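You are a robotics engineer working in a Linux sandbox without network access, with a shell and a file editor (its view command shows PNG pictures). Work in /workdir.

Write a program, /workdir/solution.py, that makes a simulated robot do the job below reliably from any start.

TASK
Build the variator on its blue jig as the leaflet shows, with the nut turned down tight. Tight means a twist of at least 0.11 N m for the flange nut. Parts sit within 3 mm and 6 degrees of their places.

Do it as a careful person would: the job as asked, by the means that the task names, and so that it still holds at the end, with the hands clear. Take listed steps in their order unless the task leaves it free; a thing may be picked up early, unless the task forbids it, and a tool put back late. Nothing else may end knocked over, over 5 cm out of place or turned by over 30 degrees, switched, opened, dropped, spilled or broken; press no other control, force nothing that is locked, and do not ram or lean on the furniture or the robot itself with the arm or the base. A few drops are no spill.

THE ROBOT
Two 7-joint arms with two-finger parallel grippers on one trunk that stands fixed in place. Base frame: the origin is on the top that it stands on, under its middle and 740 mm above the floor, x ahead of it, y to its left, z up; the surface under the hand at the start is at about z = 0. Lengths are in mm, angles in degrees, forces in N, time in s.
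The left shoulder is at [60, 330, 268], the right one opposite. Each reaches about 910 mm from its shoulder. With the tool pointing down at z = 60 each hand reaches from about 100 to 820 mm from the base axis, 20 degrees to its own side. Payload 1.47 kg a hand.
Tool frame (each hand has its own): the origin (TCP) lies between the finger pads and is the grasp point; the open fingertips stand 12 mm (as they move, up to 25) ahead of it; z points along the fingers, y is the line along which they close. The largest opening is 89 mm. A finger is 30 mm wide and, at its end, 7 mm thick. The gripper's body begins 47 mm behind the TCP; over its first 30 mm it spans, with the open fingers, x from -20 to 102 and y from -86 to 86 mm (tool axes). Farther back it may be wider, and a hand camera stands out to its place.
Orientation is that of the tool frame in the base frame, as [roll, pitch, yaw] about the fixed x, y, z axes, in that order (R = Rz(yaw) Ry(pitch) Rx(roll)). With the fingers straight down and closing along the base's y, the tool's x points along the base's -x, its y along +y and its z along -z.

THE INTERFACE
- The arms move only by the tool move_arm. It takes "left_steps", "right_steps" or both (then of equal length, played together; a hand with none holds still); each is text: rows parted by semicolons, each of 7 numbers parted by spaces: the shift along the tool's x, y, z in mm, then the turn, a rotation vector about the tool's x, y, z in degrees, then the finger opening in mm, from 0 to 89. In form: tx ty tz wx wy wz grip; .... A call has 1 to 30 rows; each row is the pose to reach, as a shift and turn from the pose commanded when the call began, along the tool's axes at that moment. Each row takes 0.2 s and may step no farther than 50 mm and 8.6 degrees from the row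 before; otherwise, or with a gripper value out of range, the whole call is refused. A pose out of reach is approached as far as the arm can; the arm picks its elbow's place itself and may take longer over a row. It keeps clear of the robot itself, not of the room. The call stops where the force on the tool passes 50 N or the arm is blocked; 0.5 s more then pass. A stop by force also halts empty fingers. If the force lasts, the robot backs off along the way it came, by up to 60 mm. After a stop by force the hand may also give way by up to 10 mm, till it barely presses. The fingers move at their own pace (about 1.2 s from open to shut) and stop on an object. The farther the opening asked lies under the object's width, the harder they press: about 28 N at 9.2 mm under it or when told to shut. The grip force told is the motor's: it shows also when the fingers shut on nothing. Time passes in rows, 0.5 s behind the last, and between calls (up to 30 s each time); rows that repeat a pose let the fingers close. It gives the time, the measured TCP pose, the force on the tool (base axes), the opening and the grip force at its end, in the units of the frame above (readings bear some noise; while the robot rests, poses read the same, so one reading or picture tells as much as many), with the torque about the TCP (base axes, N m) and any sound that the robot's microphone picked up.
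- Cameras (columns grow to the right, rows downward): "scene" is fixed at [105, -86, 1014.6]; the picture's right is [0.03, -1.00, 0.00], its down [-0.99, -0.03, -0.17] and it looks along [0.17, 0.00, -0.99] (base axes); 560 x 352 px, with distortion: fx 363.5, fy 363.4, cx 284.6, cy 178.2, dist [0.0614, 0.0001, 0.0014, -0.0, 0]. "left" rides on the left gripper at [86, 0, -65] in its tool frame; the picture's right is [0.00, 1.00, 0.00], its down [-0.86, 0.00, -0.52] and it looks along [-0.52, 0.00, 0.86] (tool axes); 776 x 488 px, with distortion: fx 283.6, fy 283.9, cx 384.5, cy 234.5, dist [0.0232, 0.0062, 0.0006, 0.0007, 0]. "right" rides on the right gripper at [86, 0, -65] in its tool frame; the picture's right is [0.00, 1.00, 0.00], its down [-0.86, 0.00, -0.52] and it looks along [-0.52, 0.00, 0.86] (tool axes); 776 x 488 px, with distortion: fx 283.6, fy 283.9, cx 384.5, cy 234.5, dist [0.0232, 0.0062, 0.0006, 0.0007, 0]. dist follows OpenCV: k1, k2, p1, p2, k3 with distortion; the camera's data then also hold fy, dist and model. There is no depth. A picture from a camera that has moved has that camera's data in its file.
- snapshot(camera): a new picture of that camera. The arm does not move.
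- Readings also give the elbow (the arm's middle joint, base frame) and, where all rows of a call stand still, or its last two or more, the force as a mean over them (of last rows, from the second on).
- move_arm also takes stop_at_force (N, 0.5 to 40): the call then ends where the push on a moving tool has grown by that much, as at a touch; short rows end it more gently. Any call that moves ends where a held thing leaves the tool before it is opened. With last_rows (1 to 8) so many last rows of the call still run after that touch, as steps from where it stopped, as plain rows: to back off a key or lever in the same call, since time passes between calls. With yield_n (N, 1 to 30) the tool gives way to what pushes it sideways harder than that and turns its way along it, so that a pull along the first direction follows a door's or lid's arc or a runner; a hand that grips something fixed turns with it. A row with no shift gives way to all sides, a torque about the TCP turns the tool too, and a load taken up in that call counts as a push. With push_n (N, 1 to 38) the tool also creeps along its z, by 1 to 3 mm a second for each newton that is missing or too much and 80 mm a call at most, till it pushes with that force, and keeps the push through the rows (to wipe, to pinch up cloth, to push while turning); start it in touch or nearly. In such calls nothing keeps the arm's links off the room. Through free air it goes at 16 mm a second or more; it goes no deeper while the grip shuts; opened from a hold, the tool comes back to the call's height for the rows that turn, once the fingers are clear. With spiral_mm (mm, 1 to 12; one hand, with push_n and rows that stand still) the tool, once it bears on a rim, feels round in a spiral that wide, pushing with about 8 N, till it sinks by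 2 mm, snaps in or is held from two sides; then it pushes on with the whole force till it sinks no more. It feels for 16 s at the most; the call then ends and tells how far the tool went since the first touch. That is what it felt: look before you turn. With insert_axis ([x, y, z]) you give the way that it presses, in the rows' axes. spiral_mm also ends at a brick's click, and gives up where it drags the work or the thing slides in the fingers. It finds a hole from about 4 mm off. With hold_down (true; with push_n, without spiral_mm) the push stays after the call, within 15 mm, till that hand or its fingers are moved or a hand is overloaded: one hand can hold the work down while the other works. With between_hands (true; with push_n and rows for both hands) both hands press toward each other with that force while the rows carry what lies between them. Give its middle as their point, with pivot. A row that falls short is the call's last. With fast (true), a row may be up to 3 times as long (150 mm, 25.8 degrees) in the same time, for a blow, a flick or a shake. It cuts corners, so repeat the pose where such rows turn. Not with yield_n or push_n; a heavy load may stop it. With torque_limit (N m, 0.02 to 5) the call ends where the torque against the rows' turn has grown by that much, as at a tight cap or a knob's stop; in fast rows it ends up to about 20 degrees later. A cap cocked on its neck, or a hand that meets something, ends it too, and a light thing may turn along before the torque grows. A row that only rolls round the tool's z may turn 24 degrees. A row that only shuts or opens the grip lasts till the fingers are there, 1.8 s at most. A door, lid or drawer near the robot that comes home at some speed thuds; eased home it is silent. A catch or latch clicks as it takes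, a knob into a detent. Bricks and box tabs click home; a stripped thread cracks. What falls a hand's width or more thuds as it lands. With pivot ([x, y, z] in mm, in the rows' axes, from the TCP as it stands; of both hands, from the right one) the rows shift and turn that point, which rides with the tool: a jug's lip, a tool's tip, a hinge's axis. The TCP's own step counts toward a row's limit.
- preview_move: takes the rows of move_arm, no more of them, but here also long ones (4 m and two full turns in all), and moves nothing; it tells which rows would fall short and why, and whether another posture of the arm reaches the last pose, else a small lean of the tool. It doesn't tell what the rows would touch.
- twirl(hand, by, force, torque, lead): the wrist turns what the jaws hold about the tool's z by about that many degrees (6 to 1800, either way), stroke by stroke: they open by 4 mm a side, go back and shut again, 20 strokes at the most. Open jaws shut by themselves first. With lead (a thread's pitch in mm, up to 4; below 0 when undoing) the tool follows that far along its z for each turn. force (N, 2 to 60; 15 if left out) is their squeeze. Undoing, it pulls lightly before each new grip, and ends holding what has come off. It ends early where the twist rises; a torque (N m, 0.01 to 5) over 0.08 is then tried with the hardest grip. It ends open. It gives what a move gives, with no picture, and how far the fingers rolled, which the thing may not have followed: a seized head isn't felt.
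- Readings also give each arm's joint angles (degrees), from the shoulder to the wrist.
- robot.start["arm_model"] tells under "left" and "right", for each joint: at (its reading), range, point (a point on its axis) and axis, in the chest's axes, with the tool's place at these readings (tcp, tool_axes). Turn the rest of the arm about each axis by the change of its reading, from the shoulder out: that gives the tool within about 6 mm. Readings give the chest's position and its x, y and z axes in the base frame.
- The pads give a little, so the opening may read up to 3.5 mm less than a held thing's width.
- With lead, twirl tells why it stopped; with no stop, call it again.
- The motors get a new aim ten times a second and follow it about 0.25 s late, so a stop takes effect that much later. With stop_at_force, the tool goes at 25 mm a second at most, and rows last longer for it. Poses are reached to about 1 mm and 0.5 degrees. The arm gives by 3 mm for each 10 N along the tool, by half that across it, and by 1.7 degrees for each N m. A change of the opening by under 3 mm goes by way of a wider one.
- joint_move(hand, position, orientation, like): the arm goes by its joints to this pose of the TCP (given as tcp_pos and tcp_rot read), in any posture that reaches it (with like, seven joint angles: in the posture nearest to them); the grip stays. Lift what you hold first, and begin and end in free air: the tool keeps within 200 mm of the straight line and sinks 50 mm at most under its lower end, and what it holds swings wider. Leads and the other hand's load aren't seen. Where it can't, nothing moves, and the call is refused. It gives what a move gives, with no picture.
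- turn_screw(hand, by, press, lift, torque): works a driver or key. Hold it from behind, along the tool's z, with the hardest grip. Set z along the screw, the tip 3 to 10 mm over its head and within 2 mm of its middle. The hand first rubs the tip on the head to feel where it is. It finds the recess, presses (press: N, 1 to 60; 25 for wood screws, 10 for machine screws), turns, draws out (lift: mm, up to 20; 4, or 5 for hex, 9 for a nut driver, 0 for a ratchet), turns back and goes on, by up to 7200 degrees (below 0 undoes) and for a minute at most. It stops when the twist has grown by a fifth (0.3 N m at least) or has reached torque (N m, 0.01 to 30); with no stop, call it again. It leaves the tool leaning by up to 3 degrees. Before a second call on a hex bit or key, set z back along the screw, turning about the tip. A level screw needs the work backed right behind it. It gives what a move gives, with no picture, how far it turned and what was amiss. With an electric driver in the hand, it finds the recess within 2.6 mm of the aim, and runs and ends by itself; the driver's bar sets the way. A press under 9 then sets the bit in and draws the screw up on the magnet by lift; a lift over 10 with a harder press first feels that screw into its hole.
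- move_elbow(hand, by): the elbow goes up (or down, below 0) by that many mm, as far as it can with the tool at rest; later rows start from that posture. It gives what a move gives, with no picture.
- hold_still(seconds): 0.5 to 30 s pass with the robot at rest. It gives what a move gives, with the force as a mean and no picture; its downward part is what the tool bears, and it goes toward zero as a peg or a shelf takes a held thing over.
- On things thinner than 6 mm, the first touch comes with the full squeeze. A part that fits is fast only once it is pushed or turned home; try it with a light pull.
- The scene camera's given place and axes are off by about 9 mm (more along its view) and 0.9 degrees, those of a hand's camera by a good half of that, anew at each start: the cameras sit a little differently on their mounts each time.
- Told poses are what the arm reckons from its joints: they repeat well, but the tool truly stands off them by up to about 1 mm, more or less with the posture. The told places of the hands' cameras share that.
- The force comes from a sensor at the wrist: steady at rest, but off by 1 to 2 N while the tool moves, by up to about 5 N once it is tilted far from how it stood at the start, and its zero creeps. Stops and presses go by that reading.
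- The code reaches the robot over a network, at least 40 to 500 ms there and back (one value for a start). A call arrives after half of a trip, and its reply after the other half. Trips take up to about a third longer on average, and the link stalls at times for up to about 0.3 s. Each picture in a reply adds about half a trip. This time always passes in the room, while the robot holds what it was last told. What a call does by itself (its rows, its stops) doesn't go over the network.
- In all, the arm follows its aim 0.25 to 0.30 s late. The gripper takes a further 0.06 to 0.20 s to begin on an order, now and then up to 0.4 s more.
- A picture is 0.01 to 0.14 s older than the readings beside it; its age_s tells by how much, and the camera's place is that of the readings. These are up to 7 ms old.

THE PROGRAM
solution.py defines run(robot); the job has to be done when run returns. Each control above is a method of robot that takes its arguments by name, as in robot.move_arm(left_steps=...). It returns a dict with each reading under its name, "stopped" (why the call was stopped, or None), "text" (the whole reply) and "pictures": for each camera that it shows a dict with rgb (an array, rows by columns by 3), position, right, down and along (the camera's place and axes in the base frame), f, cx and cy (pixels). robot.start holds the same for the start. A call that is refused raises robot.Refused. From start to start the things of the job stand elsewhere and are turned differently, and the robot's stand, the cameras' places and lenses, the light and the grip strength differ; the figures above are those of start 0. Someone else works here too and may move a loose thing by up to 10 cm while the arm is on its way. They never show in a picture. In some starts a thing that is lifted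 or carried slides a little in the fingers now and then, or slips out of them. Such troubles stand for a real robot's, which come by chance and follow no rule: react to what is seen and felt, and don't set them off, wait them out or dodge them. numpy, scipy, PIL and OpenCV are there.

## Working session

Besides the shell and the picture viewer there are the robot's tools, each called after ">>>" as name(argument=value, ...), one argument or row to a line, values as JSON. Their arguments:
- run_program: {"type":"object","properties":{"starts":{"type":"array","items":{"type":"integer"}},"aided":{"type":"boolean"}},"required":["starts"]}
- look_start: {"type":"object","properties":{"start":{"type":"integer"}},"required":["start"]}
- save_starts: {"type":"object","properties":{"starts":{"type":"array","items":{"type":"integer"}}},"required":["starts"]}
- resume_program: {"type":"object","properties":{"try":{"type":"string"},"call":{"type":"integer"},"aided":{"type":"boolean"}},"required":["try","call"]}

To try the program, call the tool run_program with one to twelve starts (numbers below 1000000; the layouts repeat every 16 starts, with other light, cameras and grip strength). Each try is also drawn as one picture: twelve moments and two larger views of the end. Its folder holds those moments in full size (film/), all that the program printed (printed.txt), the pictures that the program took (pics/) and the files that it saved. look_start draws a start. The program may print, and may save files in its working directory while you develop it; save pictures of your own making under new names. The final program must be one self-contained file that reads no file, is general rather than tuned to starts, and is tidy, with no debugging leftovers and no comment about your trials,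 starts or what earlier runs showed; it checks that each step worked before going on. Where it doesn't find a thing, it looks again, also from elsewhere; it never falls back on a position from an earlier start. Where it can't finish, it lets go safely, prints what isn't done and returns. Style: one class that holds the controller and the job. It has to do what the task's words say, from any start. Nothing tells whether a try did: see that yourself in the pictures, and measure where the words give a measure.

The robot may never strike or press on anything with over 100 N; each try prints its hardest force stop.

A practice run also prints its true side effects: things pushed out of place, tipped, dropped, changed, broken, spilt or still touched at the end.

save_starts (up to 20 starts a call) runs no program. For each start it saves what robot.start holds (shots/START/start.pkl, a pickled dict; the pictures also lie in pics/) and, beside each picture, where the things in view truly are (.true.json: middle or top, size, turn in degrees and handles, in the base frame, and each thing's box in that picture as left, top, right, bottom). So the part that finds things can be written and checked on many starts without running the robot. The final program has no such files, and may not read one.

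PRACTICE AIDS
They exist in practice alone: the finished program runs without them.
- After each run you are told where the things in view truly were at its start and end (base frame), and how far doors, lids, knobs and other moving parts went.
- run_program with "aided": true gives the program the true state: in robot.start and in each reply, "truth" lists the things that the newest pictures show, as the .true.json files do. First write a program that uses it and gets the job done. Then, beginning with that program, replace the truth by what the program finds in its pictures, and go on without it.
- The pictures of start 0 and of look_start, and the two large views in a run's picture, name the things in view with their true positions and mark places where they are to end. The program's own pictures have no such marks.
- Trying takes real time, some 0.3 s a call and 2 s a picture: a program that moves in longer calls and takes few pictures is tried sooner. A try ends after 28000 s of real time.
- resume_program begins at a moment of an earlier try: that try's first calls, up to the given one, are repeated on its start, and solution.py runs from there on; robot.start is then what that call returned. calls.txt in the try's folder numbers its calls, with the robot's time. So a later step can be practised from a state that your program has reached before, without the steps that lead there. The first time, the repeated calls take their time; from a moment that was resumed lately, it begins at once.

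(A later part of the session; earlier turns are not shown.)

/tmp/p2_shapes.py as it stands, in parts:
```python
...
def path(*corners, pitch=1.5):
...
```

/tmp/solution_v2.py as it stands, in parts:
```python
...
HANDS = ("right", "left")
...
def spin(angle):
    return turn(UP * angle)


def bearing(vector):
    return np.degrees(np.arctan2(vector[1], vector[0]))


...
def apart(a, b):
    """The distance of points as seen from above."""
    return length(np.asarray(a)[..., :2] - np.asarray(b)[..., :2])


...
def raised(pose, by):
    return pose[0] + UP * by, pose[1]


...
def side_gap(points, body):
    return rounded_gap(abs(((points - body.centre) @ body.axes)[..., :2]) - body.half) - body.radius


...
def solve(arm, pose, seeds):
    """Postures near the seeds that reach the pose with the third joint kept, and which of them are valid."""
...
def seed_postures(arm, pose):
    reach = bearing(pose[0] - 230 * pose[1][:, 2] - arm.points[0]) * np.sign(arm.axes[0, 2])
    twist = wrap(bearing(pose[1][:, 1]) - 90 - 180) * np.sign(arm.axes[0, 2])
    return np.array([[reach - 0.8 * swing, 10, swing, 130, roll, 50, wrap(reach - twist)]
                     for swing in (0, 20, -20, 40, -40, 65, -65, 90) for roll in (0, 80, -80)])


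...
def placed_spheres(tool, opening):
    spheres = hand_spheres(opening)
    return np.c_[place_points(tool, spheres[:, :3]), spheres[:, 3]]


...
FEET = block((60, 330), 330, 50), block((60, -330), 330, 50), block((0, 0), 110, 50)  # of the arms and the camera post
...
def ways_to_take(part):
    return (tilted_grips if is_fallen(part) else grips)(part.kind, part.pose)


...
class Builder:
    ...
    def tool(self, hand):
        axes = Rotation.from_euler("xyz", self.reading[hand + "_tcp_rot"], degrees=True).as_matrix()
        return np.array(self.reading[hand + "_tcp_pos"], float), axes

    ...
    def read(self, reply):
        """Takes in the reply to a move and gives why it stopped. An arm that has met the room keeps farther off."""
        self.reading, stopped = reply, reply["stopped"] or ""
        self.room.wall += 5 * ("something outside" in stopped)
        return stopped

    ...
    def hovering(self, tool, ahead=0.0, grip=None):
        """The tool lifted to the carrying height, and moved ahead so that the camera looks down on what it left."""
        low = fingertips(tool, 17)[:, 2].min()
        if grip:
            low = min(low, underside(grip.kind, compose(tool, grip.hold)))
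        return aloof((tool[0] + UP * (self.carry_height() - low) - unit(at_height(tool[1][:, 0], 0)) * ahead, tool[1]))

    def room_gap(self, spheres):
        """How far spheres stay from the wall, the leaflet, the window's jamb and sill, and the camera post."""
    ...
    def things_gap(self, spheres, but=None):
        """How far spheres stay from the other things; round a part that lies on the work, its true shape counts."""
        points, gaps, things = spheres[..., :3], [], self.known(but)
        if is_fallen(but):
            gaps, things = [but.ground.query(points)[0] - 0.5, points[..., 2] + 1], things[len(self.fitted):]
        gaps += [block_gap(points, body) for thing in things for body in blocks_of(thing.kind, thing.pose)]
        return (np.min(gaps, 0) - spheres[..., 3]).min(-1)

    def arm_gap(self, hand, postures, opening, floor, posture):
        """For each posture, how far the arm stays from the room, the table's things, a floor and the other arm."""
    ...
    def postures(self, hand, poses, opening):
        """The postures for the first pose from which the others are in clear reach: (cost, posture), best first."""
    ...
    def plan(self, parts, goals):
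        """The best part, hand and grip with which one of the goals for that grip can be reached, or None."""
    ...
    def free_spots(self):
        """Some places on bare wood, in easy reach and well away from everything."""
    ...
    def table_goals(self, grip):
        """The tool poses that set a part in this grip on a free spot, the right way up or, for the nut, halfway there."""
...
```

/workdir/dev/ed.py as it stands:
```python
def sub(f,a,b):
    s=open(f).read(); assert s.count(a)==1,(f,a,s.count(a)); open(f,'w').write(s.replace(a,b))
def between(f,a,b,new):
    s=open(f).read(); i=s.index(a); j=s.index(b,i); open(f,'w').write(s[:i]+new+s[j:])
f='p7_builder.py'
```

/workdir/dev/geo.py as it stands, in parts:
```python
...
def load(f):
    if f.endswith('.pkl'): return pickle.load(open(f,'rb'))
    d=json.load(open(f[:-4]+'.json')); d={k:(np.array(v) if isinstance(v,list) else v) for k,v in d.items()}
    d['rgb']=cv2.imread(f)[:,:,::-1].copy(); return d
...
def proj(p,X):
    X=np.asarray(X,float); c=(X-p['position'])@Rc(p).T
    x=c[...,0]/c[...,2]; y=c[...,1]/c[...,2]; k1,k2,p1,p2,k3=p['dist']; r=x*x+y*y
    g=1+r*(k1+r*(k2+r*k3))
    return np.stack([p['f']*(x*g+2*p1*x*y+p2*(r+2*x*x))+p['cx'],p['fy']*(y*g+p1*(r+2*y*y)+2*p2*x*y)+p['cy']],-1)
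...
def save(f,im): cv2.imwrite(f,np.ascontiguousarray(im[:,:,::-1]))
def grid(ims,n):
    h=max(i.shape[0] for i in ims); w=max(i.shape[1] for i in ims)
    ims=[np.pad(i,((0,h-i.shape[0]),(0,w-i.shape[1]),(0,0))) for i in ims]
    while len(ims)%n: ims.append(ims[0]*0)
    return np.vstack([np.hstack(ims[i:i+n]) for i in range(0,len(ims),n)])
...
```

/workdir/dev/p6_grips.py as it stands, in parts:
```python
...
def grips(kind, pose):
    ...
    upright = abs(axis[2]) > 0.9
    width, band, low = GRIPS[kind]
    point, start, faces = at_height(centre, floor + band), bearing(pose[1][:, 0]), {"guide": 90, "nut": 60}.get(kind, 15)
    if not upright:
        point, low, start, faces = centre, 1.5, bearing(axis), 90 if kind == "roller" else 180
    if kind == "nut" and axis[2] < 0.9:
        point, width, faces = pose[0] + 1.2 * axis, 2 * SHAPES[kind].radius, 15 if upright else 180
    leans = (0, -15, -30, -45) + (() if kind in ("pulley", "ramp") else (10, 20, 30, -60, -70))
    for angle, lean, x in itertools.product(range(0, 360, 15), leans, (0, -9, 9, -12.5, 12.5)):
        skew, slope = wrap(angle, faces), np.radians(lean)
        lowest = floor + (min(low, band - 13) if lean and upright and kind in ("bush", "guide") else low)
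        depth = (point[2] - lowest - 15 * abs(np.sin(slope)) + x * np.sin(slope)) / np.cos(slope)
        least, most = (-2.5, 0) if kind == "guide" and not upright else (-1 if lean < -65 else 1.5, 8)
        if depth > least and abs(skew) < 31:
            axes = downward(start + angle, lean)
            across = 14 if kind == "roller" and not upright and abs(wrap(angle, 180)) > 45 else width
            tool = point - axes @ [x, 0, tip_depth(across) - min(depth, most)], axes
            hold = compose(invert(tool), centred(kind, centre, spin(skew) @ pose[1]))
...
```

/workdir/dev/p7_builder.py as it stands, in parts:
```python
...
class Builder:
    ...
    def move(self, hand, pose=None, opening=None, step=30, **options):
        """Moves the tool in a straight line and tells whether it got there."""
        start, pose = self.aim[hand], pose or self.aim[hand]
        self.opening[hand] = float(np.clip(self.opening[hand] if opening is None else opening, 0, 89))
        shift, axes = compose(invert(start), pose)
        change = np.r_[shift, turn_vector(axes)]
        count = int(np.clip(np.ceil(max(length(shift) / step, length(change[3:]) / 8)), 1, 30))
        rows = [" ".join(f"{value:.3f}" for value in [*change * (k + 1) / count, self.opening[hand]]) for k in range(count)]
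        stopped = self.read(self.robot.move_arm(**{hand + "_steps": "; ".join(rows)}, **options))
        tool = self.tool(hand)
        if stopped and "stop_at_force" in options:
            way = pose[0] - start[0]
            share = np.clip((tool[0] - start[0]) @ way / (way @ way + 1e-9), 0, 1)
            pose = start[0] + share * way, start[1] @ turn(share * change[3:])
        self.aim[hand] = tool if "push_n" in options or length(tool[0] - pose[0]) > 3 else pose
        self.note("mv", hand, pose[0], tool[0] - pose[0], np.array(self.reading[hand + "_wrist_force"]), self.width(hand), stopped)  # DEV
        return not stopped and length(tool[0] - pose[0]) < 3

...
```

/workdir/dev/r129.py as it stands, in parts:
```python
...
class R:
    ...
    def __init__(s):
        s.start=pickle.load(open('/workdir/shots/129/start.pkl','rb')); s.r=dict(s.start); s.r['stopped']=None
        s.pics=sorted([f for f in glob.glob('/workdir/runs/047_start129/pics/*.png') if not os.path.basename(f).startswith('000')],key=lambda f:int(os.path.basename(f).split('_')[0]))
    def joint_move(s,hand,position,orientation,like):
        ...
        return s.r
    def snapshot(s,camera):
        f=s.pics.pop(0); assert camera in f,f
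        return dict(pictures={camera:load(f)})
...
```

```bash
cd /workdir/dev; cat > r129b.py <<'EOF'
import sys,pickle,glob,os,numpy as np,copy,collections,time
src=open(sys.argv[1] if len(sys.argv)>1 else '/tmp/solution_v2.py').read(); exec(src)
np.set_printoptions(suppress=True,precision=1,linewidth=200)
b=Builder.__new__(Builder); b.__dict__.update(pickle.load(open('/tmp/st129.pk','rb')))
nut=[p for p in b.loose if p.kind=='nut'][0]; b.loose=[nut]
j=b.fitted[0].pose
b.fitted+= [Record(kind='pulley',pose=raised(j,22)),Record(kind='ramp',pose=raised(j,44))]
b.spots=b.free_spots()
for lee in (0,3):
    b.leeway=lee
    print(lee,b.plan([nut],b.seat_goals),b.plan([nut],b.table_goals))
rows=[]
for grip in ways_to_take(nut):
    g=b.table_goals(grip)
    if not g: continue
    sp=placed_spheres(grip.tool,grip.opening)
    column=min((side_gap(sp[:,:3],f)-sp[:,3]).min() for f in FEET[:2])
    rows.append((column,b.things_gap(sp,nut),b.room_gap(sp),grip))
rows.sort(key=lambda r:-r[0])
for c,t,r,g in rows[:400:8]:
    ok={h:len(b.postures(h,[b.hovering(g.tool),g.tool],g.opening)) for h in HANDS}
    print(round(c,1),round(t,1),round(r,1),'head',round(bearing(-g.tool[1][:,0])),'lean',round(np.degrees(np.arcsin(g.tool[1][2,0]))),'direct',g.direct,round(g.cost,1),ok)
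print(b.arms['right'].limits)
EOF
time python r129b.py
```

```text
0 None None
3 None namespace(cost=np.float64(112.44913894244367), hand='right', grip=namespace(kind='nut', tool=(array([ 141.9, -402.5,   26.3]), array([[-0.3,  0.5, -0.8],
       [ 0.2,  0.9,  0.5],
       [ 0.9,  0. , -0.3]])), hold=(array([-17.5,   0. ,  29. ]), array([[-0.2,  0.3,  0.9],
       [ 0.9,  0.5,  0. ],
       [-0.5,  0.8, -0.3]])), width=18.7, direct=False, depth=np.float64(-0.40394031583075707), opening=27.7, cost=np.float64(36.80788063166152), goals=[namespace(tool=(array([293.2,  -5.5,  26.3]), array([[ 0.3, -0. ,  0.9],
       [-0. , -1. , -0. ],
       [ 0.9,  0. , -0.3]])), base=None, spot=array([314.5,  -5.5,   0. ], dtype=float32), cost=np.float64(14.840000739389666)), namespace(tool=(array([253.2,  54.5,  26.3]), array([[ 0.3, -0. ,  0.9],
       [-0. , -1. , -0. ],
       [ 0.9,  0. , -0.3]])), base=None, spot=array([274.5,  54.5,   0. ], dtype=float32), cost=np.float64(15.840000739389666)), namespace(tool=(array([223.2, -15.5,  26.3]), array([[ 0.3, -0. ,  0.9],
       [-0. , -1. , -0. ],
       [ 0.9,  0. , -0.3]])), base=None, spot=array([244.5, -15.5,   0. ], dtype=float32), cost=np.float64(16.840000739389666)), namespace(tool=(array([299.5, -20.5,  26.3]), array([[ 0.2,  0.7,  0.7],
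       [ 0.2, -0.7,  0.7],
       [ 0.9,  0. , -0.3]])), base=None, spot=array([314.5,  -5.5,   0. ], dtype=float32), cost=np.float64(15.840000739389666)), namespace(tool=(array([259.5,  39.5,  26.3]), array([[ 0.2,  0.7,  0.7],
       [ 0.2, -0.7,  0.7],
       [ 0.9,  0. , -0.3]])), base=None, spot=array([274.5,  54.5,   0. ], dtype=float32), cost=np.float64(16.840000739389666)), namespace(tool=(array([229.5, -30.5,  26.3]), array([[ 0.2,  0.7,  0.7],
       [ 0.2, -0.7,  0.7],
       [ 0.9,  0. , -0.3]])), base=None, spot=array([244.5, -15.5,   0. ], dtype=float32), cost=np.float64(17.840000739389666)), namespace(tool=(array([299.5,   9.5,  26.3]), array([[ 0.2, -0.7,  0.7],
       [-0.2, -0.7, -0.7],
       [ 0.9,  0. , -0.3]])), base=None, spot=array([314.5,  -5.5,   0. ], dtype=float32), cost=np.float64(16.840000739389666)), namespace(tool=(array([259.5,  69.5,  26.3]), array([[ 0.2, -0.7,  0.7],
       [-0.2, -0.7, -0.7],
       [ 0.9,  0. , -0.3]])), base=None, spot=array([274.5,  54.5,   0. ], dtype=float32), cost=np.float64(17.840000739389666)), namespace(tool=(array([229.5,  -0.5,  26.3]), array([[ 0.2, -0.7,  0.7],
       [-0.2, -0.7, -0.7],
       [ 0.9,  0. , -0.3]])), base=None, spot=array([244.5, -15.5,   0. ], dtype=float32), cost=np.float64(18.840000739389666)), namespace(tool=(array([314.5, -26.8,  26.3]), array([[ 0. ,  1. ,  0. ],
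       [ 0.3, -0. ,  0.9],
       [ 0.9,  0. , -0.3]])), base=None, spot=array([314.5,  -5.5,   0. ], dtype=float32), cost=np.float64(17.840000739389666)), namespace(tool=(array([274.5,  33.2,  26.3]), array([[ 0. ,  1. ,  0. ],
       [ 0.3, -0. ,  0.9],
       [ 0.9,  0. , -0.3]])), base=None, spot=array([274.5,  54.5,   0. ], dtype=float32), cost=np.float64(18.840000739389666)), namespace(tool=(array([244.5, -36.8,  26.3]), array([[ 0. ,  1. ,  0. ],
       [ 0.3, -0. ,  0.9],
       [ 0.9,  0. , -0.3]])), base=None, spot=array([244.5, -15.5,   0. ], dtype=float32), cost=np.float64(19.840000739389666)), namespace(tool=(array([314.5,  15.8,  26.3]), array([[-0. , -1. , -0. ],
       [-0.3,  0. , -0.9],
       [ 0.9,  0. , -0.3]])), base=None, spot=array([314.5,  -5.5,   0. ], dtype=float32), cost=np.float64(18.840000739389666)), namespace(tool=(array([274.5,  75.8,  26.3]), array([[-0. , -1. , -0. ],
       [-0.3,  0. , -0.9],
       [ 0.9,  0. , -0.3]])), base=None, spot=array([274.5,  54.5,   0. ], dtype=float32), cost=np.float64(19.840000739389666)), namespace(tool=(array([244.5,   5.8,  26.3]), array([[-0. , -1. , -0. ],
       [-0.3,  0. , -0.9],
       [ 0.9,  0. , -0.3]])), base=None, spot=array([244.5, -15.5,   0. ], dtype=float32), cost=np.float64(20.840000739389666))]), part=namespace(kind='nut', pose=(array([ 123.5, -391.9,    0. ]), array([[ 1. , -0.3,  0. ],
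       [ 0.3,  1. ,  0. ],
       [ 0. ,  0. ,  1. ]])), merit=np.float64(0.6212359332585862)))
33.4 15.1 82.5 head -45 lean 70 direct False 29.3 {'right': 0, 'left': 0}
21.1 55.0 34.9 head -90 lean 70 direct False 36.8 {'right': 0, 'left': 0}
17.5 49.7 145.9 head 150 lean -10 direct False 12.1 {'right': 0, 'left': 0}
15.7 49.5 94.1 head -45 lean 45 direct False 18.7 {'right': 0, 'left': 0}
14.0 68.9 49.1 head -105 lean 70 direct False 21.7 {'right': 0, 'left': 0}
12.8 16.3 213.8 head 30 lean 70 direct False 29.2 {'right': 1, 'left': 0}
12.2 30.8 201.8 head 30 lean 60 direct False 26.7 {'right': 0, 'left': 5}
10.7 50.8 97.1 head -45 lean 45 direct False 15.4 {'right': 0, 'left': 0}
9.6 52.4 186.7 head 15 lean 45 direct False 18.7 {'right': 3, 'left': 8}
9.0 32.7 161.6 head -180 lean -20 direct False 16.2 {'right': 0, 'left': 0}
7.8 14.8 144.6 head 165 lean -30 direct False 26.7 {'right': 1, 'left': 0}
7.1 57.6 172.2 head 0 lean 45 direct False 22.9 {'right': 2, 'left': 0}
6.4 32.8 161.6 head -180 lean -20 direct False 16.7 {'right': 0, 'left': 0}
3.9 20.6 224.3 head 45 lean 70 direct False 36.7 {'right': 0, 'left': 5}
0.8 35.5 171.3 head -165 lean -20 direct False 8.7 {'right': 0, 'left': 0}
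-0.5 49.6 188.3 head 45 lean 45 direct False 33.7 {'right': 0, 'left': 0}
-2.0 73.3 97.4 head -120 lean 30 direct False 20.2 {'right': 0, 'left': 0}
-2.7 74.1 170.0 head 15 lean 15 direct False 8.4 {'right': 0, 'left': 0}
-5.2 62.3 160.6 head -180 lean 0 direct False 10.5 {'right': 0, 'left': 0}
-6.4 70.2 124.0 head 75 lean -10 direct False 4.6 {'right': 0, 'left': 0}
-8.3 65.6 160.7 head 150 lean 0 direct False 7.5 {'right': 0, 'left': 0}
-10.4 66.6 87.5 head -90 lean 30 direct False 20.2 {'right': 0, 'left': 0}
-12.4 69.3 129.4 head 75 lean 0 direct False 3.0 {'right': 0, 'left': 0}
-14.1 77.0 122.8 head -150 lean 60 direct False 26.7 {'right': 0, 'left': 0}
-16.6 51.5 163.5 head -165 lean -10 direct False 6.7 {'right': 0, 'left': 0}
-17.1 70.7 121.7 head 60 lean -20 direct False 16.7 {'right': 0, 'left': 0}
-17.8 70.0 146.8 head 105 lean 0 direct False 18.0 {'right': 0, 'left': 0}
-19.2 64.7 160.7 head -165 lean 0 direct True 0.0 {'right': 0, 'left': 0}
-19.6 66.4 169.7 head -90 lean 0 direct False 10.5 {'right': 0, 'left': 0}
-20.1 67.1 138.1 head 75 lean 0 direct True 0.0 {'right': 0, 'left': 0}
-20.7 72.8 160.4 head 0 lean -10 direct False 14.2 {'right': 0, 'left': 0}
-21.7 79.2 162.7 head 30 lean 15 direct False 15.4 {'right': 0, 'left': 0}
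-22.6 68.9 177.3 head -105 lean -10 direct False 6.7 {'right': 0, 'left': 0}
-23.6 91.1 154.9 head -165 lean 70 direct False 29.3 {'right': 0, 'left': 0}
-25.3 70.4 139.5 head 60 lean -10 direct False 13.0 {'right': 0, 'left': 0}
-27.4 68.9 142.2 head 60 lean -10 direct False 14.2 {'right': 0, 'left': 0}
-28.6 67.2 137.6 head 90 lean 15 direct False 15.4 {'right': 0, 'left': 0}
-29.4 71.9 153.2 head 45 lean 15 direct False 21.8 {'right': 0, 'left': 0}
-30.0 65.8 169.5 head -135 lean 0 direct False 19.2 {'right': 0, 'left': 0}
-30.7 82.5 157.3 head -165 lean 70 direct False 21.7 {'right': 0, 'left': 0}
-31.4 67.1 141.1 head 75 lean 15 direct False 6.8 {'right': 0, 'left': 0}
-31.9 61.8 219.8 head -120 lean -30 direct False 20.2 {'right': 0, 'left': 0}
-32.6 85.8 156.3 head 30 lean 0 direct False 10.5 {'right': 0, 'left': 0}
-33.4 70.4 142.6 head 60 lean 15 direct False 15.4 {'right': 0, 'left': 0}
-33.9 56.4 203.2 head 75 lean 60 direct False 19.2 {'right': 0, 'left': 0}
-34.3 70.6 143.3 head -150 lean 15 direct False 14.2 {'right': 0, 'left': 0}
-35.0 64.7 152.3 head 60 lean 15 direct False 15.9 {'right': 0, 'left': 0}
-35.7 68.0 180.7 head -75 lean -10 direct False 20.5 {'right': 0, 'left': 0}
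-36.2 69.4 141.1 head 105 lean 15 direct False 21.8 {'right': 0, 'left': 0}
-36.8 73.2 167.6 head 165 lean 15 direct False 21.8 {'right': 0, 'left': 0}
[[-175. -116. -175.   -3. -175.  -95. -175.]
 [ 175.  118.  175.  181.  175.  178.  175.]]
real	0m4.059s
user	0m4.178s
sys	0m0.055s
```

```bash
cd /workdir/dev; cat > r129c.py <<'EOF'
import glob,os,numpy as np,cv2
from geo import *
pics=sorted([f for f in glob.glob('/workdir/runs/047_start129/pics/*.png') if not os.path.basename(f).startswith('000')],key=lambda f:int(os.path.basename(f).split('_')[0]))
calls=[l.split() for l in open('/workdir/runs/047_start129/calls.txt')]
snaps=[int(c[0]) for c in calls if c[3]=='snapshot']
print(len(pics),len(snaps))
print([ (c[0],c[1]) for c in calls[505:] if c[3]=='move_arm'])
ims=[]
for f,n in zip(pics,snaps):
    if n>505:
        d=load(f)
        if d['position'][2]<225 or 628<n<645:
            print(n,os.path.basename(f),d['position'],d['along'])
            im=d['rgb'].copy(); cv2.putText(im,str(n),(5,25),0,0.8,(0,255,0),2); ims.append(cv2.resize(im,None,fx=0.6,fy=0.6))
save('a.png',grid(ims[:9],3))
EOF
python r129c.py
```

```text
292 292
[('506', '775.3'), ('630', '1045.6'), ('633', '1051.7'), ('634', '1052.5'), ('636', '1053.6'), ('637', '1060.4')]
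629 684_right.png [ 554.1 -456.3  240.2] [-0.1156 -0.2515 -0.961 ]
632 688_right.png [ 296.5 -146.8  162.8] [-0.5683 -0.4584 -0.6835]
635 691_right.png [ 339.4 -105.1  164.2] [-0.5616 -0.4596 -0.6881]
640 696_right.png [ 322.5 -237.5  240.4] [-0.1716  0.22   -0.9603]
643 699_right.png [211.  -95.6 240.3] [ 0.1724 -0.2179 -0.9606]
```

View /workdir/dev/a.png

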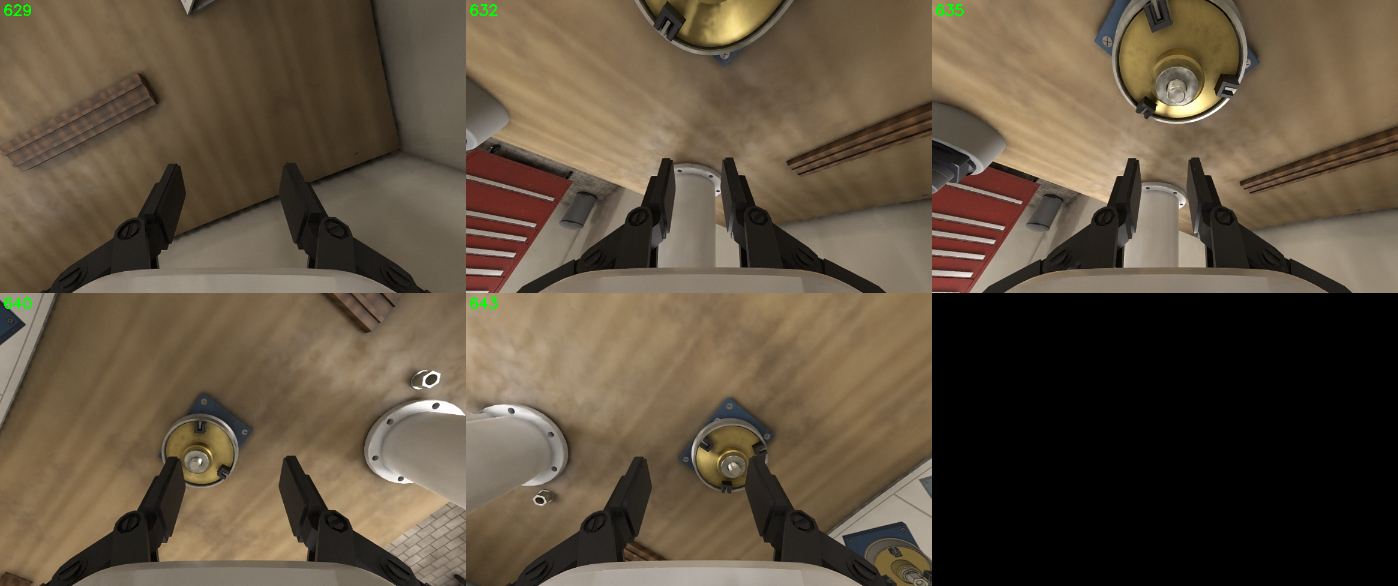

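```bash
cd /workdir/dev; cat > r129d.py <<'EOF'
import sys,pickle,glob,os,numpy as np,copy,collections,time
src=open(sys.argv[1] if len(sys.argv)>1 else '/tmp/solution_v2.py').read(); exec(src)
np.set_printoptions(suppress=True,precision=1,linewidth=200)
b=Builder.__new__(Builder); b.__dict__.update(pickle.load(open('/tmp/st129.pk','rb')))
nut=[p for p in b.loose if p.kind=='nut'][0]; b.loose=[nut]
nut.pose=(np.array([122.,-393,0]),nut.pose[1])
j=b.fitted[0].pose
b.fitted+= [Record(kind='pulley',pose=raised(j,22)),Record(kind='ramp',pose=raised(j,44))]
b.spots=b.free_spots()
rows=[]
for grip in ways_to_take(nut):
    g=b.table_goals(grip)
    sp=placed_spheres(grip.tool,grip.opening)
    column=min((side_gap(sp[:,:3],f)-sp[:,3]).min() for f in FEET[:2])
    rows.append((column,b.things_gap(sp,nut),b.room_gap(sp),grip,len(g)))
rows.sort(key=lambda r:-r[0])
for c,t,r,g,ng in rows[:40]:
    out=[]
    for h in HANDS:
        arm=b.arms[h]
        for pose in (b.hovering(g.tool),g.tool):
            q,v=solve(arm,pose,seed_postures(arm,pose))
            gp=b.arm_gap(h,q[v],g.opening,-100,b.rest[HANDS[h=='right']]) if v.any() else [-99]
            out.append((int(v.sum()),round(float(max(gp)))))
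        out.append(len(b.postures(h,[b.hovering(g.tool),g.tool],g.opening)))
    print(round(c,1),round(t,1),'head',round(bearing(-g.tool[1][:,0])),'lean',-round(np.degrees(np.arcsin(g.tool[1][2,0]))),'depth',round(g.depth,1),'goals',ng,out)
EOF
python r129d.py; cd /workdir/runs; grep -h -i "loose\|stock" 04*/log.txt | head -3; python - <<'EOF'
import glob,pickle,re,numpy as np
from types import SimpleNamespace
seen={}
for d in sorted(glob.glob('/workdir/runs/*_start*')):
    s=int(d.split('start')[1]); fs=sorted(glob.glob(d+'/state_*.pk'),key=lambda f:int(re.findall(r'state_(\d+)',f)[0]))
    if not fs or s in seen: continue
    try: st=pickle.load(open(fs[0],'rb'))
    except Exception as e: continue
    if len(st['fitted'])>1 or not st['loose']: continue
    seen[s]=min((min(np.hypot(p.pose[0][0]-60,p.pose[0][1]-y) for y in(330,-330)),p.kind,np.round(p.pose[0][:2]).tolist()) for p in st['loose'])
print(len(seen)); print(sorted((round(v[0]),s,v[1],v[2]) for s,v in seen.items())[:20])
EOF
```

```text
33.2 15.4 head -45 lean -70 depth -0.4 goals 15 [(6, -5), (18, 1), 0, (0, -99), (0, -99), 0]
28.9 19.5 head -60 lean -70 depth -0.4 goals 15 [(9, -51), (15, -42), 0, (0, -99), (0, -99), 0]
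28.6 10.6 head -30 lean -70 depth -0.4 goals 15 [(9, 37), (15, 28), 2, (0, -99), (0, -99), 0]
24.7 35.2 head -75 lean -70 depth -0.4 goals 15 [(9, -80), (15, -70), 0, (0, -99), (0, -99), 0]
24.4 9.6 head -15 lean -70 depth -0.4 goals 15 [(9, 34), (15, 24), 2, (0, -99), (0, -99), 0]
24.3 17.5 head -45 lean -70 depth 8 goals 15 [(6, -5), (18, 8), 0, (0, -99), (0, -99), 0]
21.9 31.6 head -45 lean -60 depth 6.7 goals 15 [(3, 8), (12, 22), 0, (0, -99), (0, -99), 0]
21.1 56.6 head -90 lean -70 depth -0.4 goals 15 [(9, -92), (15, -79), 0, (0, -99), (0, -99), 0]
20.9 9.6 head 0 lean -70 depth -0.4 goals 15 [(9, 32), (15, 21), 1, (0, -99), (0, -99), 0]
20.5 57.5 head 135 lean 10 depth 2.9 goals 15 [(6, 31), (0, -99), 0, (0, -99), (0, -99), 0]
19.9 21.3 head -60 lean -70 depth 8 goals 15 [(9, -51), (15, -34), 0, (0, -99), (0, -99), 0]
19.6 10.3 head -30 lean -70 depth 8 goals 15 [(9, 37), (15, 19), 2, (0, -99), (0, -99), 0]
19.0 30.4 head 135 lean 30 depth 2.9 goals 15 [(21, 44), (23, 19), 6, (0, -99), (0, -99), 0]
18.5 73.3 head -105 lean -70 depth -0.4 goals 15 [(6, -86), (12, -70), 0, (0, -99), (0, -99), 0]
18.4 12.0 head 15 lean -70 depth -0.4 goals 15 [(6, 29), (15, 18), 1, (0, -99), (0, -99), 0]
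17.5 34.5 head -60 lean -60 depth 6.7 goals 15 [(3, -33), (12, -15), 0, (0, -99), (0, -99), 0]
17.3 67.7 head 120 lean 10 depth 2.9 goals 15 [(6, 29), (0, -99), 0, (0, -99), (0, -99), 0]
17.2 30.3 head -30 lean -60 depth 6.7 goals 15 [(3, 37), (12, 17), 0, (0, -99), (0, -99), 0]
17.1 43.7 head 135 lean 20 depth 3.7 goals 15 [(15, 47), (0, -99), 0, (0, -99), (0, -99), 0]
17.0 49.9 head 150 lean 10 depth 2.9 goals 15 [(6, 31), (0, -99), 0, (0, -99), (0, -99), 0]
16.2 83.4 head -120 lean -70 depth -0.4 goals 15 [(6, -61), (12, -42), 0, (0, -99), (0, -99), 0]
16.2 33.2 head -75 lean -70 depth 8 goals 15 [(9, -79), (15, -61), 0, (0, -99), (0, -99), 0]
16.0 10.0 head -15 lean -70 depth 8 goals 15 [(9, 34), (15, 16), 2, (0, -99), (0, -99), 0]
15.9 14.7 head 30 lean -70 depth -0.4 goals 15 [(6, 26), (12, 16), 1, (23, 26), (23, -16), 0]
15.4 50.1 head -45 lean -45 depth 1.8 goals 15 [(12, 34), (3, 15), 0, (0, -99), (0, -99), 0]
15.1 29.9 head 135 lean 30 depth 4.9 goals 15 [(21, 44), (14, 15), 3, (0, -99), (0, -99), 0]
14.5 53.0 head 120 lean 30 depth 2.9 goals 15 [(21, 14), (17, 14), 4, (0, -99), (0, -99), 0]
14.2 15.9 head 150 lean 30 depth 2.9 goals 15 [(21, 40), (16, 14), 4, (0, -99), (0, -99), 0]
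14.0 52.1 head -90 lean -70 depth 8 goals 15 [(9, -90), (15, -70), 0, (0, -99), (0, -99), 0]
13.9 42.1 head -75 lean -60 depth 6.7 goals 15 [(0, -99), (12, -40), 0, (0, -99), (0, -99), 0]
13.9 10.0 head 0 lean -70 depth 8 goals 15 [(9, 30), (15, 14), 1, (0, -99), (0, -99), 0]
13.8 30.2 head -15 lean -60 depth 6.7 goals 15 [(0, -99), (12, 14), 0, (0, -99), (0, -99), 0]
13.7 11.8 head 15 lean -70 depth 8 goals 15 [(6, 27), (12, 14), 1, (0, -99), (0, -99), 0]
13.7 51.9 head -60 lean -45 depth 1.8 goals 15 [(15, -14), (3, -11), 0, (0, -99), (0, -99), 0]
13.7 70.3 head -105 lean -70 depth 8 goals 15 [(6, -83), (12, -61), 0, (0, -99), (0, -99), 0]
13.6 51.0 head -30 lean -45 depth 1.8 goals 15 [(15, 33), (3, 13), 0, (0, -99), (0, -99), 0]
13.5 43.8 head 135 lean 20 depth 4.9 goals 15 [(15, 47), (0, -99), 0, (0, -99), (0, -99), 0]
12.7 31.1 head 15 lean -60 depth 6.7 goals 15 [(10, 26), (9, 13), 0, (6, 26), (0, -99), 0]
12.6 67.2 head 105 lean 10 depth 2.9 goals 15 [(3, 15), (0, -99), 0, (0, -99), (0, -99), 0]
12.6 71.3 head -105 lean -60 depth 6.7 goals 15 [(10, -73), (9, -40), 0, (0, -99), (0, -99), 0]
70
[(87, 1, 'nut', [122.0, -391.0]), (88, 33, 'nut', [122.0, -392.0]), (89, 65, 'nut', [123.0, -394.0]), (89, 81, 'nut', [122.0, -393.0]), (101, 57, 'guide', [159.0, -352.0]), (102, 9, 'guide', [160.0, -350.0]), (102, 41, 'guide', [160.0, -353.0]), (103, 121, 'guide', [161.0, -350.0]), (105, 73, 'guide', [162.0, -351.0]), (117, 6, 'nut', [148.0, -253.0]), (118, 70, 'nut', [149.0, -252.0]), (118, 108, 'guide', [178.0, -339.0]), (118, 118, 'nut', [148.0, -252.0]), (119, 38, 'nut', [149.0, -251.0]), (119, 92, 'guide', [179.0, -339.0]), (121, 12, 'guide', [181.0, -340.0]), (121, 44, 'guide', [180.0, -341.0]), (121, 76, 'guide', [180.0, -341.0]), (124, 3, 'roller', [130.0, -228.0]),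 (124, 35, 'roller', [129.0, -227.0])]
```

```bash
cd /workdir/runs; ls -d *_start1 *_start33 *_start65 *_start81 *_start17 *_start49 *_start97 *_start113 2>/dev/null; for d in $(ls -d 0[2-4]*_start1 *_start33 *_start65 *_start81); do echo "== $d"; tail -2 $d/printed.txt | cut -c1-150; grep -i "PLAN.*nut" $d/log.txt | cut -c1-260 | head -6; done; grep -h "itself\|self" */log.txt | cut -c1-330 | sort -u | head -20
```

```text
014_start1
020_start1
025_start33
026_start33
027_start33
034_start65
035_start65
036_start81
== 020_start1
The variator is built and its nut is tight.
fitted 15 t 1094.5 calls 525 MB 146
471 860s PLAN nut table_goals right 104.50 [137.89 -405.13 26.31] -42.11 -70.00
497 899s PLAN nut seat_goals right 3.00 [314.86 -5.46 28.99] -149.92 -0.00
== 025_start33
Stopped: the roller does not get to its place. Not done: roller, ramp, guide, guide, guide, washer, nut.
fitted 8 t 1645.0 calls 921 MB 307
== 026_start33
Stopped: no nut is found. Not done: nut.
fitted 14 t 889.5 calls 546 MB 307
459 730s PLAN nut table_goals right 125.76 [138.22 -406.14 26.31] -42.25 -70.00
== 027_start33
The variator is built and its nut is tight.
fitted 15 t 1074.5 calls 616 MB 308
524 799s PLAN nut table_goals right 115.22 [138.92 -405.03 26.31] -37.98 -70.00
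584 878s PLAN nut seat_goals right 2.67 [274.32 55.51 28.99] -134.92 -0.00
== 034_start65
Stopped: no nut is found. Not done: nut.
fitted 14 t 1090.4 calls 658 MB 297
509 800s PLAN nut table_goals right 117.59 [138.63 -407.56 26.31] -40.98 -70.00
578 910s PLAN nut table_goals left 64.02 [497.17 36.92 29.68] -58.50 -0.00
== 035_start65
The variator is built and its nut is tight.
fitted 15 t 1222.3 calls 668 MB 224
607 970s PLAN nut table_goals right 49.71 [237.75 83.94 29.47] 127.85 10.00
633 1021s PLAN nut seat_goals right 2.89 [273.89 54.65 28.99] -105.10 -0.00
== 036_start81
The variator is built and its nut is tight.
fitted 15 t 1067.2 calls 561 MB 297
492 818s PLAN nut table_goals right 100.29 [138.67 -406.78 26.31] -39.40 -70.00
529 872s PLAN nut seat_goals right 6.46 [464.84 -5.45 28.99] -105.15 -0.00
```

```bash
cd /workdir/dev; python - <<'EOF'
from ed import sub
sub('p6_grips.py','''    for angle, lean, x in itertools.product(range(0, 360, 15), leans, (0, -9, 9, -12.5, 12.5)):
''','''    stances = [(angle, lean) for angle in range(0, 360, 5) for lean in leans
               if angle % 15 == 0 or (kind == "nut" and lean < -65)]  # beside a column few headings are in reach
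    for (angle, lean), x in itertools.product(stances, (0, -9, 9, -12.5, 12.5)):
''')
EOF
cat p[1-9]_*.py | grep -v '# DEV$' > /tmp/solution_v3.py; diff /tmp/solution_v2.py /tmp/solution_v3.py
cat > r129e.py <<'EOF'
import sys,pickle,glob,os,numpy as np,copy,collections,time
src=open(sys.argv[1]).read(); exec(src)
np.set_printoptions(suppress=True,precision=1,linewidth=200)
b=Builder.__new__(Builder); b.__dict__.update(pickle.load(open('/tmp/st129.pk','rb')))
nut=[p for p in b.loose if p.kind=='nut'][0]; b.loose=[nut]
j=b.fitted[0].pose
b.fitted+= [Record(kind='pulley',pose=raised(j,22)),Record(kind='ramp',pose=raised(j,44))]
b.spots=b.free_spots()
rng=np.random.default_rng(0)
for k in range(16):
    nut.pose=(np.array([122.,-392.5,0])+np.r_[rng.uniform(-2,2,2),0],spin(rng.uniform(5,30)))
    out=[];t=time.time()
    for lee in (0,3):
        b.leeway=lee; p=b.plan([nut],b.table_goals)
        out.append(p and (round(bearing(-p.grip.tool[1][:,0])),round(p.grip.depth,1),round(p.cost)))
    print(nut.pose[0],round(apart(nut.pose[0],FEET[1].centre),1),round(bearing(nut.pose[1][:,0])),out,round(time.time()-t,1))
EOF
python r129e.py /tmp/solution_v2.py > /tmp/o2.txt & python r129e.py /tmp/solution_v3.py > /tmp/o3.txt; wait; cat /tmp/o2.txt; echo; cat /tmp/o3.txt; grep -A14 "PLAN nut table_goals right 1" /workdir/runs/036_start81/log.txt | cut -c1-250;  grep -A25 "PLAN nut table_goals right 1" /workdir/runs/034_start65/log.txt | cut -c1-250; grep -A25 "PLAN nut table_goals right 1" /workdir/runs/026_start33/log.txt | cut -c1-250
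```

```text
901c901,903
<     for angle, lean, x in itertools.product(range(0, 360, 15), leans, (0, -9, 9, -12.5, 12.5)):
---
>     stances = [(angle, lean) for angle in range(0, 360, 5) for lean in leans
>                if angle % 15 == 0 or (kind == "nut" and lean < -65)]  # beside a column few headings are in reach
>     for (angle, lean), x in itertools.product(stances, (0, -9, 9, -12.5, 12.5)):
[ 122.5 -393.4    0. ] 89.1 6 [(-39, np.float64(-0.4), 121), (-39, np.float64(-0.4), 107)] 2.0
[ 120.1 -391.2    0. ] 85.8 28 [None, None] 1.4
[ 122.4 -391.6    0. ] 87.7 19 [(-41, np.float64(-0.4), 122), (-41, np.float64(-0.4), 108)] 1.8
[ 123.7 -391.2    0. ] 88.4 5 [(-40, np.float64(-0.4), 122), (-40, np.float64(-0.4), 108)] 1.9
[ 123.4 -394.4    0. ] 90.4 23 [(-37, np.float64(-0.4), 107), (-37, np.float64(-0.4), 95)] 2.0
[ 120.7 -391.     0. ] 86.1 19 [None, (-41, np.float64(-0.4), 114)] 1.6
[ 121.2 -392.8    0. ] 87.7 6 [(-39, np.float64(-0.4), 126), (-39, np.float64(-0.4), 112)] 1.8
[ 120.5 -391.8    0. ] 86.5 21 [None, (-39, np.float64(-0.4), 107)] 1.6
[ 122.5 -393.     0. ] 88.7 30 [None, (-30, np.float64(-0.4), 106)] 1.6
[ 123.9 -391.8    0. ] 88.9 21 [(-39, np.float64(-0.4), 110), (-39, np.float64(-0.4), 98)] 1.9
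[ 122.8 -392.9    0. ] 88.9 8 [(-37, np.float64(-0.4), 118), (-37, np.float64(-0.4), 107)] 1.8
[ 122.9 -392.4    0. ] 88.6 13 [None, (-32, np.float64(-0.4), 112)] 1.6
[ 121.9 -390.9    0. ] 86.9 28 [None, (-32, np.float64(-0.4), 109)] 1.6
[ 121.4 -392.2    0. ] 87.4 13 [None, (-32, np.float64(-0.4), 116)] 1.7
[ 122.4 -393.1    0. ] 88.8 15 [None, (-30, np.float64(-0.4), 113)] 1.6
[ 123.6 -393.6    0. ] 89.9 21 [(-39, np.float64(-0.4), 111), (-39, np.float64(-0.4), 98)] 2.0

[ 122.5 -393.4    0. ] 89.1 6 [(-39, np.float64(-0.4), 121), (-39, np.float64(-0.4), 107)] 3.0
[ 120.1 -391.2    0. ] 85.8 28 [None, (-37, np.float64(-0.4), 111)] 2.0
[ 122.4 -391.6    0. ] 87.7 19 [(-41, np.float64(-0.4), 122), (-36, np.float64(-0.4), 105)] 2.5
[ 123.7 -391.2    0. ] 88.4 5 [(-35, np.float64(-0.4), 122), (-40, np.float64(-0.4), 108)] 3.0
[ 123.4 -394.4    0. ] 90.4 23 [(-37, np.float64(-0.4), 107), (-37, np.float64(-0.4), 95)] 3.3
[ 120.7 -391.     0. ] 86.1 19 [None, (-36, np.float64(-0.4), 110)] 2.1
[ 121.2 -392.8    0. ] 87.7 6 [(-39, np.float64(-0.4), 126), (-39, np.float64(-0.4), 112)] 2.6
[ 120.5 -391.8    0. ] 86.5 21 [None, (-39, np.float64(-0.4), 107)] 2.3
[ 122.5 -393.     0. ] 88.7 30 [(-35, np.float64(-0.4), 115), (-35, np.float64(-0.4), 104)] 2.9
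[ 123.9 -391.8    0. ] 88.9 21 [(-39, np.float64(-0.4), 110), (-39, np.float64(-0.4), 98)] 3.3
[ 122.8 -392.9    0. ] 88.9 8 [(-37, np.float64(-0.4), 118), (-37, np.float64(-0.4), 107)] 2.9
[ 122.9 -392.4    0. ] 88.6 13 [(-37, np.float64(-0.4), 116), (-37, np.float64(-0.4), 105)] 3.0
[ 121.9 -390.9    0. ] 86.9 28 [(-42, np.float64(-0.4), 129), (-37, np.float64(-0.4), 107)] 2.6
[ 121.4 -392.2    0. ] 87.4 13 [(-42, np.float64(-0.4), 128), (-37, np.float64(-0.4), 109)] 2.5
[ 122.4 -393.1    0. ] 88.8 15 [(-35, np.float64(-0.4), 117), (-40, np.float64(-0.4), 106)] 2.9
[ 123.6 -393.6    0. ] 89.9 21 [(-34, np.float64(-0.4), 111), (-39, np.float64(-0.4), 98)] 3.2
492 818s PLAN nut table_goals right 100.29 [138.67 -406.78 26.31] -39.40 -70.00
493 821s mv right [400.00 -340.00 380.00] [0.50 -0.20 0.30] [0.80 0.50 -0.10] 27.50 
494 824s jm left [-14 -39 0 134 -0 85 -15] [-14 -39 -0 134 -0 85 -14] None
495 826s jm right [3 -18 -10 120 1 90 21] [2 -18 -9 120 2 91 21] None
496 827s jm right [6 -11 -19 124 3 92 45] [5 -11 -17 124 3 92 44] None
497 829s jm right [10 -4 -28 128 4 93 68] [1 -4 -19 128 5 93 67] None
498 830s jm right [14 3 -37 132 6 94 91] [12 3 -35 132 6 94 91] None
499 832s jm right [18 10 -47 136 7 95 114] [18 10 -46 136 7 95 115] None
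500 833s jm right [22 18 -56 140 8 96 138] [21 18 -55 140 8 96 138] None
501 834s jm right [26 25 -65 143 10 98 161] [26 25 -65 143 10 98 160] None
502 834s sight nut [123.29 -393.20 6.50] 17.98 0.64
503 836s mv right [144.52 -412.33 117.82] [0.08 0.23 0.08] [0.80 1.50 -0.90] 27.50 
504 839s mv right [144.52 -412.33 63.82] [-0.22 0.13 -0.22] [1.40 1.30 -1.00] 27.50 
505 839s sight nut [123.28 -393.21 6.72] 17.49 0.71
506 840s mv right [144.34 -412.52 64.04] [-0.14 0.32 -0.34] [0.90 1.10 -0.90] 27.50 
509 800s PLAN nut table_goals right 117.59 [138.63 -407.56 26.31] -40.98 -70.00
510 804s mv right [400.00 -340.00 380.00] [0.60 0.00 -0.40] [-0.70 -0.50 -0.50] 27.50 
511 806s jm left [-14 -39 0 134 -0 85 -14] [-14 -39 -1 134 -0 85 -14] None
512 807s jm right [2 -18 -9 120 1 90 22] [1 -18 -8 120 2 90 22] None
513 809s jm right [6 -11 -19 124 3 91 45] [5 -11 -17 124 3 92 45] None
514 810s jm right [10 -4 -28 128 4 93 68] [1 -4 -19 128 5 93 68] None
515 812s jm right [13 3 -37 132 6 94 91] [11 3 -34 132 6 94 92] None
516 813s jm right [17 10 -46 136 7 95 115] [16 10 -45 136 7 95 115] None
517 814s jm right [21 18 -56 140 9 97 138] [22 18 -56 140 9 96 138] None
518 816s jm right [25 25 -65 143 10 98 161] [25 25 -66 143 10 98 161] None
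519 816s sight nut [121.95 -393.62 6.50] 17.30 0.71
520 817s mv right [143.43 -413.44 117.82] [-0.33 0.14 0.38] [-0.10 -0.20 0.20] 27.50 
521 820s mv right [143.43 -413.44 63.82] [-0.33 0.34 -0.32] [-0.10 -0.30 0.20] 27.50 
522 820s sight nut [122.07 -393.85 6.39] 17.00 0.69
523 821s mv right [143.26 -413.61 63.71] [-0.26 0.61 -0.01] [-0.30 -0.10 -0.20] 27.50 
524 823s mv right [143.26 -413.61 26.21] [-0.06 0.11 -0.11] [-0.80 0.00 -0.30] 27.50 
525 824s mv right [137.61 -408.35 26.21] [0.19 0.55 -0.21] [-0.50 -0.40 -0.40] 27.50 
526 826s mv right [137.61 -408.35 26.21] [0.29 0.55 -0.21] [-0.40 0.00 -0.20] 18.90 
527 827s mv right [143.26 -413.61 46.21] [0.54 0.01 0.59] [0.00 -0.10 -1.00] 18.90 
528 829s mv right [143.26 -413.61 121.11] [-0.86 -0.09 0.19] [-0.80 -0.50 -0.80] 18.90 
529 831s jm right [21 18 -56 140 9 97 138] [20 18 -56 140 9 97 138] None
530 832s jm right [16 10 -45 136 7 95 115] [15 10 -44 136 7 95 115] None
531 834s jm right [22 11 -46 132 8 93 115] [20 11 -44 132 8 93 115] None
532 834s jm right [28 12 -47 128 9 91 115] [27 12 -46 128 8 91 116] None
533 836s jm right [34 13 -49 124 9 89 116] [33 12 -47 124 9 89 116] None
534 836s jm right [40 14 -50 121 10 87 116] [39 13 -48 120 10 87 116] None
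459 730s PLAN nut table_goals right 125.76 [138.22 -406.14 26.31] -42.25 -70.00
460 732s mv right [400.00 -340.00 380.00] [-0.10 0.20 0.20] [0.50 -0.10 -0.80] 27.60 
461 735s jm left [-15 -39 0 134 0 85 -15] [-14 -40 -0 134 -0 85 -14] None
462 736s jm right [2 -18 -9 120 1 90 22] [2 -18 -9 120 2 91 22] None
463 737s jm right [6 -11 -19 124 3 92 45] [5 -11 -18 124 3 92 45] None
464 739s jm right [9 -4 -28 128 4 93 68] [1 -4 -19 128 5 93 68] None
465 740s jm right [13 3 -37 132 6 94 92] [11 3 -35 132 6 94 92] None
466 741s jm right [17 10 -46 136 8 95 115] [15 10 -45 136 7 96 115] None
467 742s jm right [20 18 -56 140 9 97 138] [20 17 -56 140 9 97 138] None
468 744s jm right [24 25 -65 143 11 98 161] [25 25 -66 144 11 98 161] None
469 744s sight nut [122.32 -391.90 6.50] 18.58 0.73
470 745s mv right [144.96 -411.88 117.82] [-0.36 0.28 0.28] [-2.00 0.00 -2.30] 27.60 
471 748s mv right [144.96 -411.88 63.82] [0.04 0.28 -0.32] [-2.00 0.40 -2.40] 27.60 
472 748s sight nut [122.38 -391.89 6.60] 18.23 0.76
473 749s mv right [144.87 -411.98 63.91] [-0.07 0.48 -0.31] [-2.20 0.10 -2.50] 27.60 
474 751s mv right [144.87 -411.98 26.41] [-0.37 0.58 0.09] [-2.10 0.50 -2.40] 27.60 
475 752s mv right [138.23 -406.05 26.41] [-0.13 -0.45 0.09] [-2.10 0.40 -2.00] 27.60 
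476 754s mv right [138.23 -406.05 26.41] [-0.13 -0.45 -0.01] [-2.00 0.40 -2.20] 19.20 
477 755s mv right [144.87 -411.98 46.41] [0.03 -0.32 -0.01] [-2.00 -0.10 -2.40] 19.20 
478 756s mv right [144.87 -411.98 121.26] [-0.17 0.18 -0.06] [-2.60 -0.10 -2.50] 19.20 
479 758s jm right [21 18 -56 140 9 97 138] [20 18 -56 140 9 97 138] None
480 760s jm right [15 10 -45 136 7 96 115] [14 10 -44 136 7 96 116] None
481 762s jm right [101 22 -61 83 18 65 119] [101 22 -62 82 19 66 119] None
482 763s JM right [104 29 -75 103 18 51 90] [102 22 -62 82 18 66 119] stopped (right hand): the held thing left the tool; the commanded pose is now the measured one
483 765s jm right [79 12 -28 109 -36 60 137] [78 12 -26 109 -36 60 137] None
484 767s jm right [57 3 6 136 -91 54 154] [57 2 5 137 -91 55 154] None
```

```bash
cd /workdir/dev; cat > r129c.py <<'EOF'
import glob,os,numpy as np,cv2
from geo import *
pics=sorted([f for f in glob.glob('/workdir/runs/047_start129/pics/*.png') if not os.path.basename(f).startswith('000')],key=lambda f:int(os.path.basename(f).split('_')[0]))
calls=[l.split() for l in open('/workdir/runs/047_start129/calls.txt')]
snaps=[int(c[0]) for c in calls if c[3]=='snapshot']
print(';'.join(' '.join((c[0],c[1],c[3][:2])) for c in calls[455:516]))
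ims=[]
for f,n in zip(pics,snaps):
    if 470<n<522:
        d=load(f)
        print(n,os.path.basename(f),d['position'],d['along'])
        im=d['rgb'].copy(); cv2.putText(im,str(n),(5,25),0,0.8,(0,255,0),2); ims.append(cv2.resize(im,None,fx=0.55,fy=0.55))
save('a.png',grid(ims[-12:],3))
EOF
python r129c.py
```

```text
456 705.4 mo;457 707.8 mo;458 708.6 mo;459 709.8 mo;460 710.8 mo;461 712.0 mo;462 713.0 mo;463 714.6 mo;464 714.7 sn;465 717.1 mo;466 720.3 jo;467 720.4 sn;468 723.6 mo;469 726.7 mo;470 726.8 sn;471 727.7 mo;472 729.6 mo;473 731.4 mo;474 732.8 mo;475 734.0 mo;476 735.5 mo;477 736.7 jo;478 737.7 jo;479 738.8 jo;480 738.9 sn;481 740.4 mo;482 742.4 mo;483 743.8 mo;484 745.0 mo;485 745.9 mo;486 746.9 mo;487 746.9 sn;488 750.2 mo;489 752.7 jo;490 754.0 jo;491 755.4 jo;492 756.7 jo;493 758.0 jo;494 759.3 jo;495 760.6 jo;496 761.9 jo;497 762.0 sn;498 763.0 mo;499 765.8 mo;500 765.8 sn;501 766.9 mo;502 769.0 mo;503 770.4 mo;504 771.6 mo;505 773.0 mo;506 775.3 mo;507 776.7 jo;508 777.9 jo;509 779.2 jo;510 780.4 jo;511 781.6 jo;512 784.1 jo;513 784.2 sn;514 787.2 jo;515 787.4 sn;516 804.6 jo
480 527_left.png [ 318.1 -163.1  185.1] [-0.381   0.3524 -0.8548]
487 534_left.png [ 325.8 -169.5  185.2] [-0.3811  0.3516 -0.8551]
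497 545_right.png [ 176.9 -421.2  221.7] [-0.5444  0.3153 -0.7773]
500 548_right.png [ 178.3 -419.9  167.6] [-0.5584  0.2896 -0.7773]
513 561_right.png [ 318.1 -130.4  239.4] [-0.2229 -0.1711 -0.9597]
515 563_right.png [ 357.3 -214.   239.9] [-0.1747  0.2198 -0.9598]
517 566_right.png [ 330.6 -390.   299.9] [-0.0018  0.283  -0.9591]
519 568_right.png [ 431.1 -219.5  299.4] [-0.2795  0.0012 -0.9601]
521 570_right.png [ 330.1 -149.2  300. ] [ 0.0027  0.2784 -0.9604]
```

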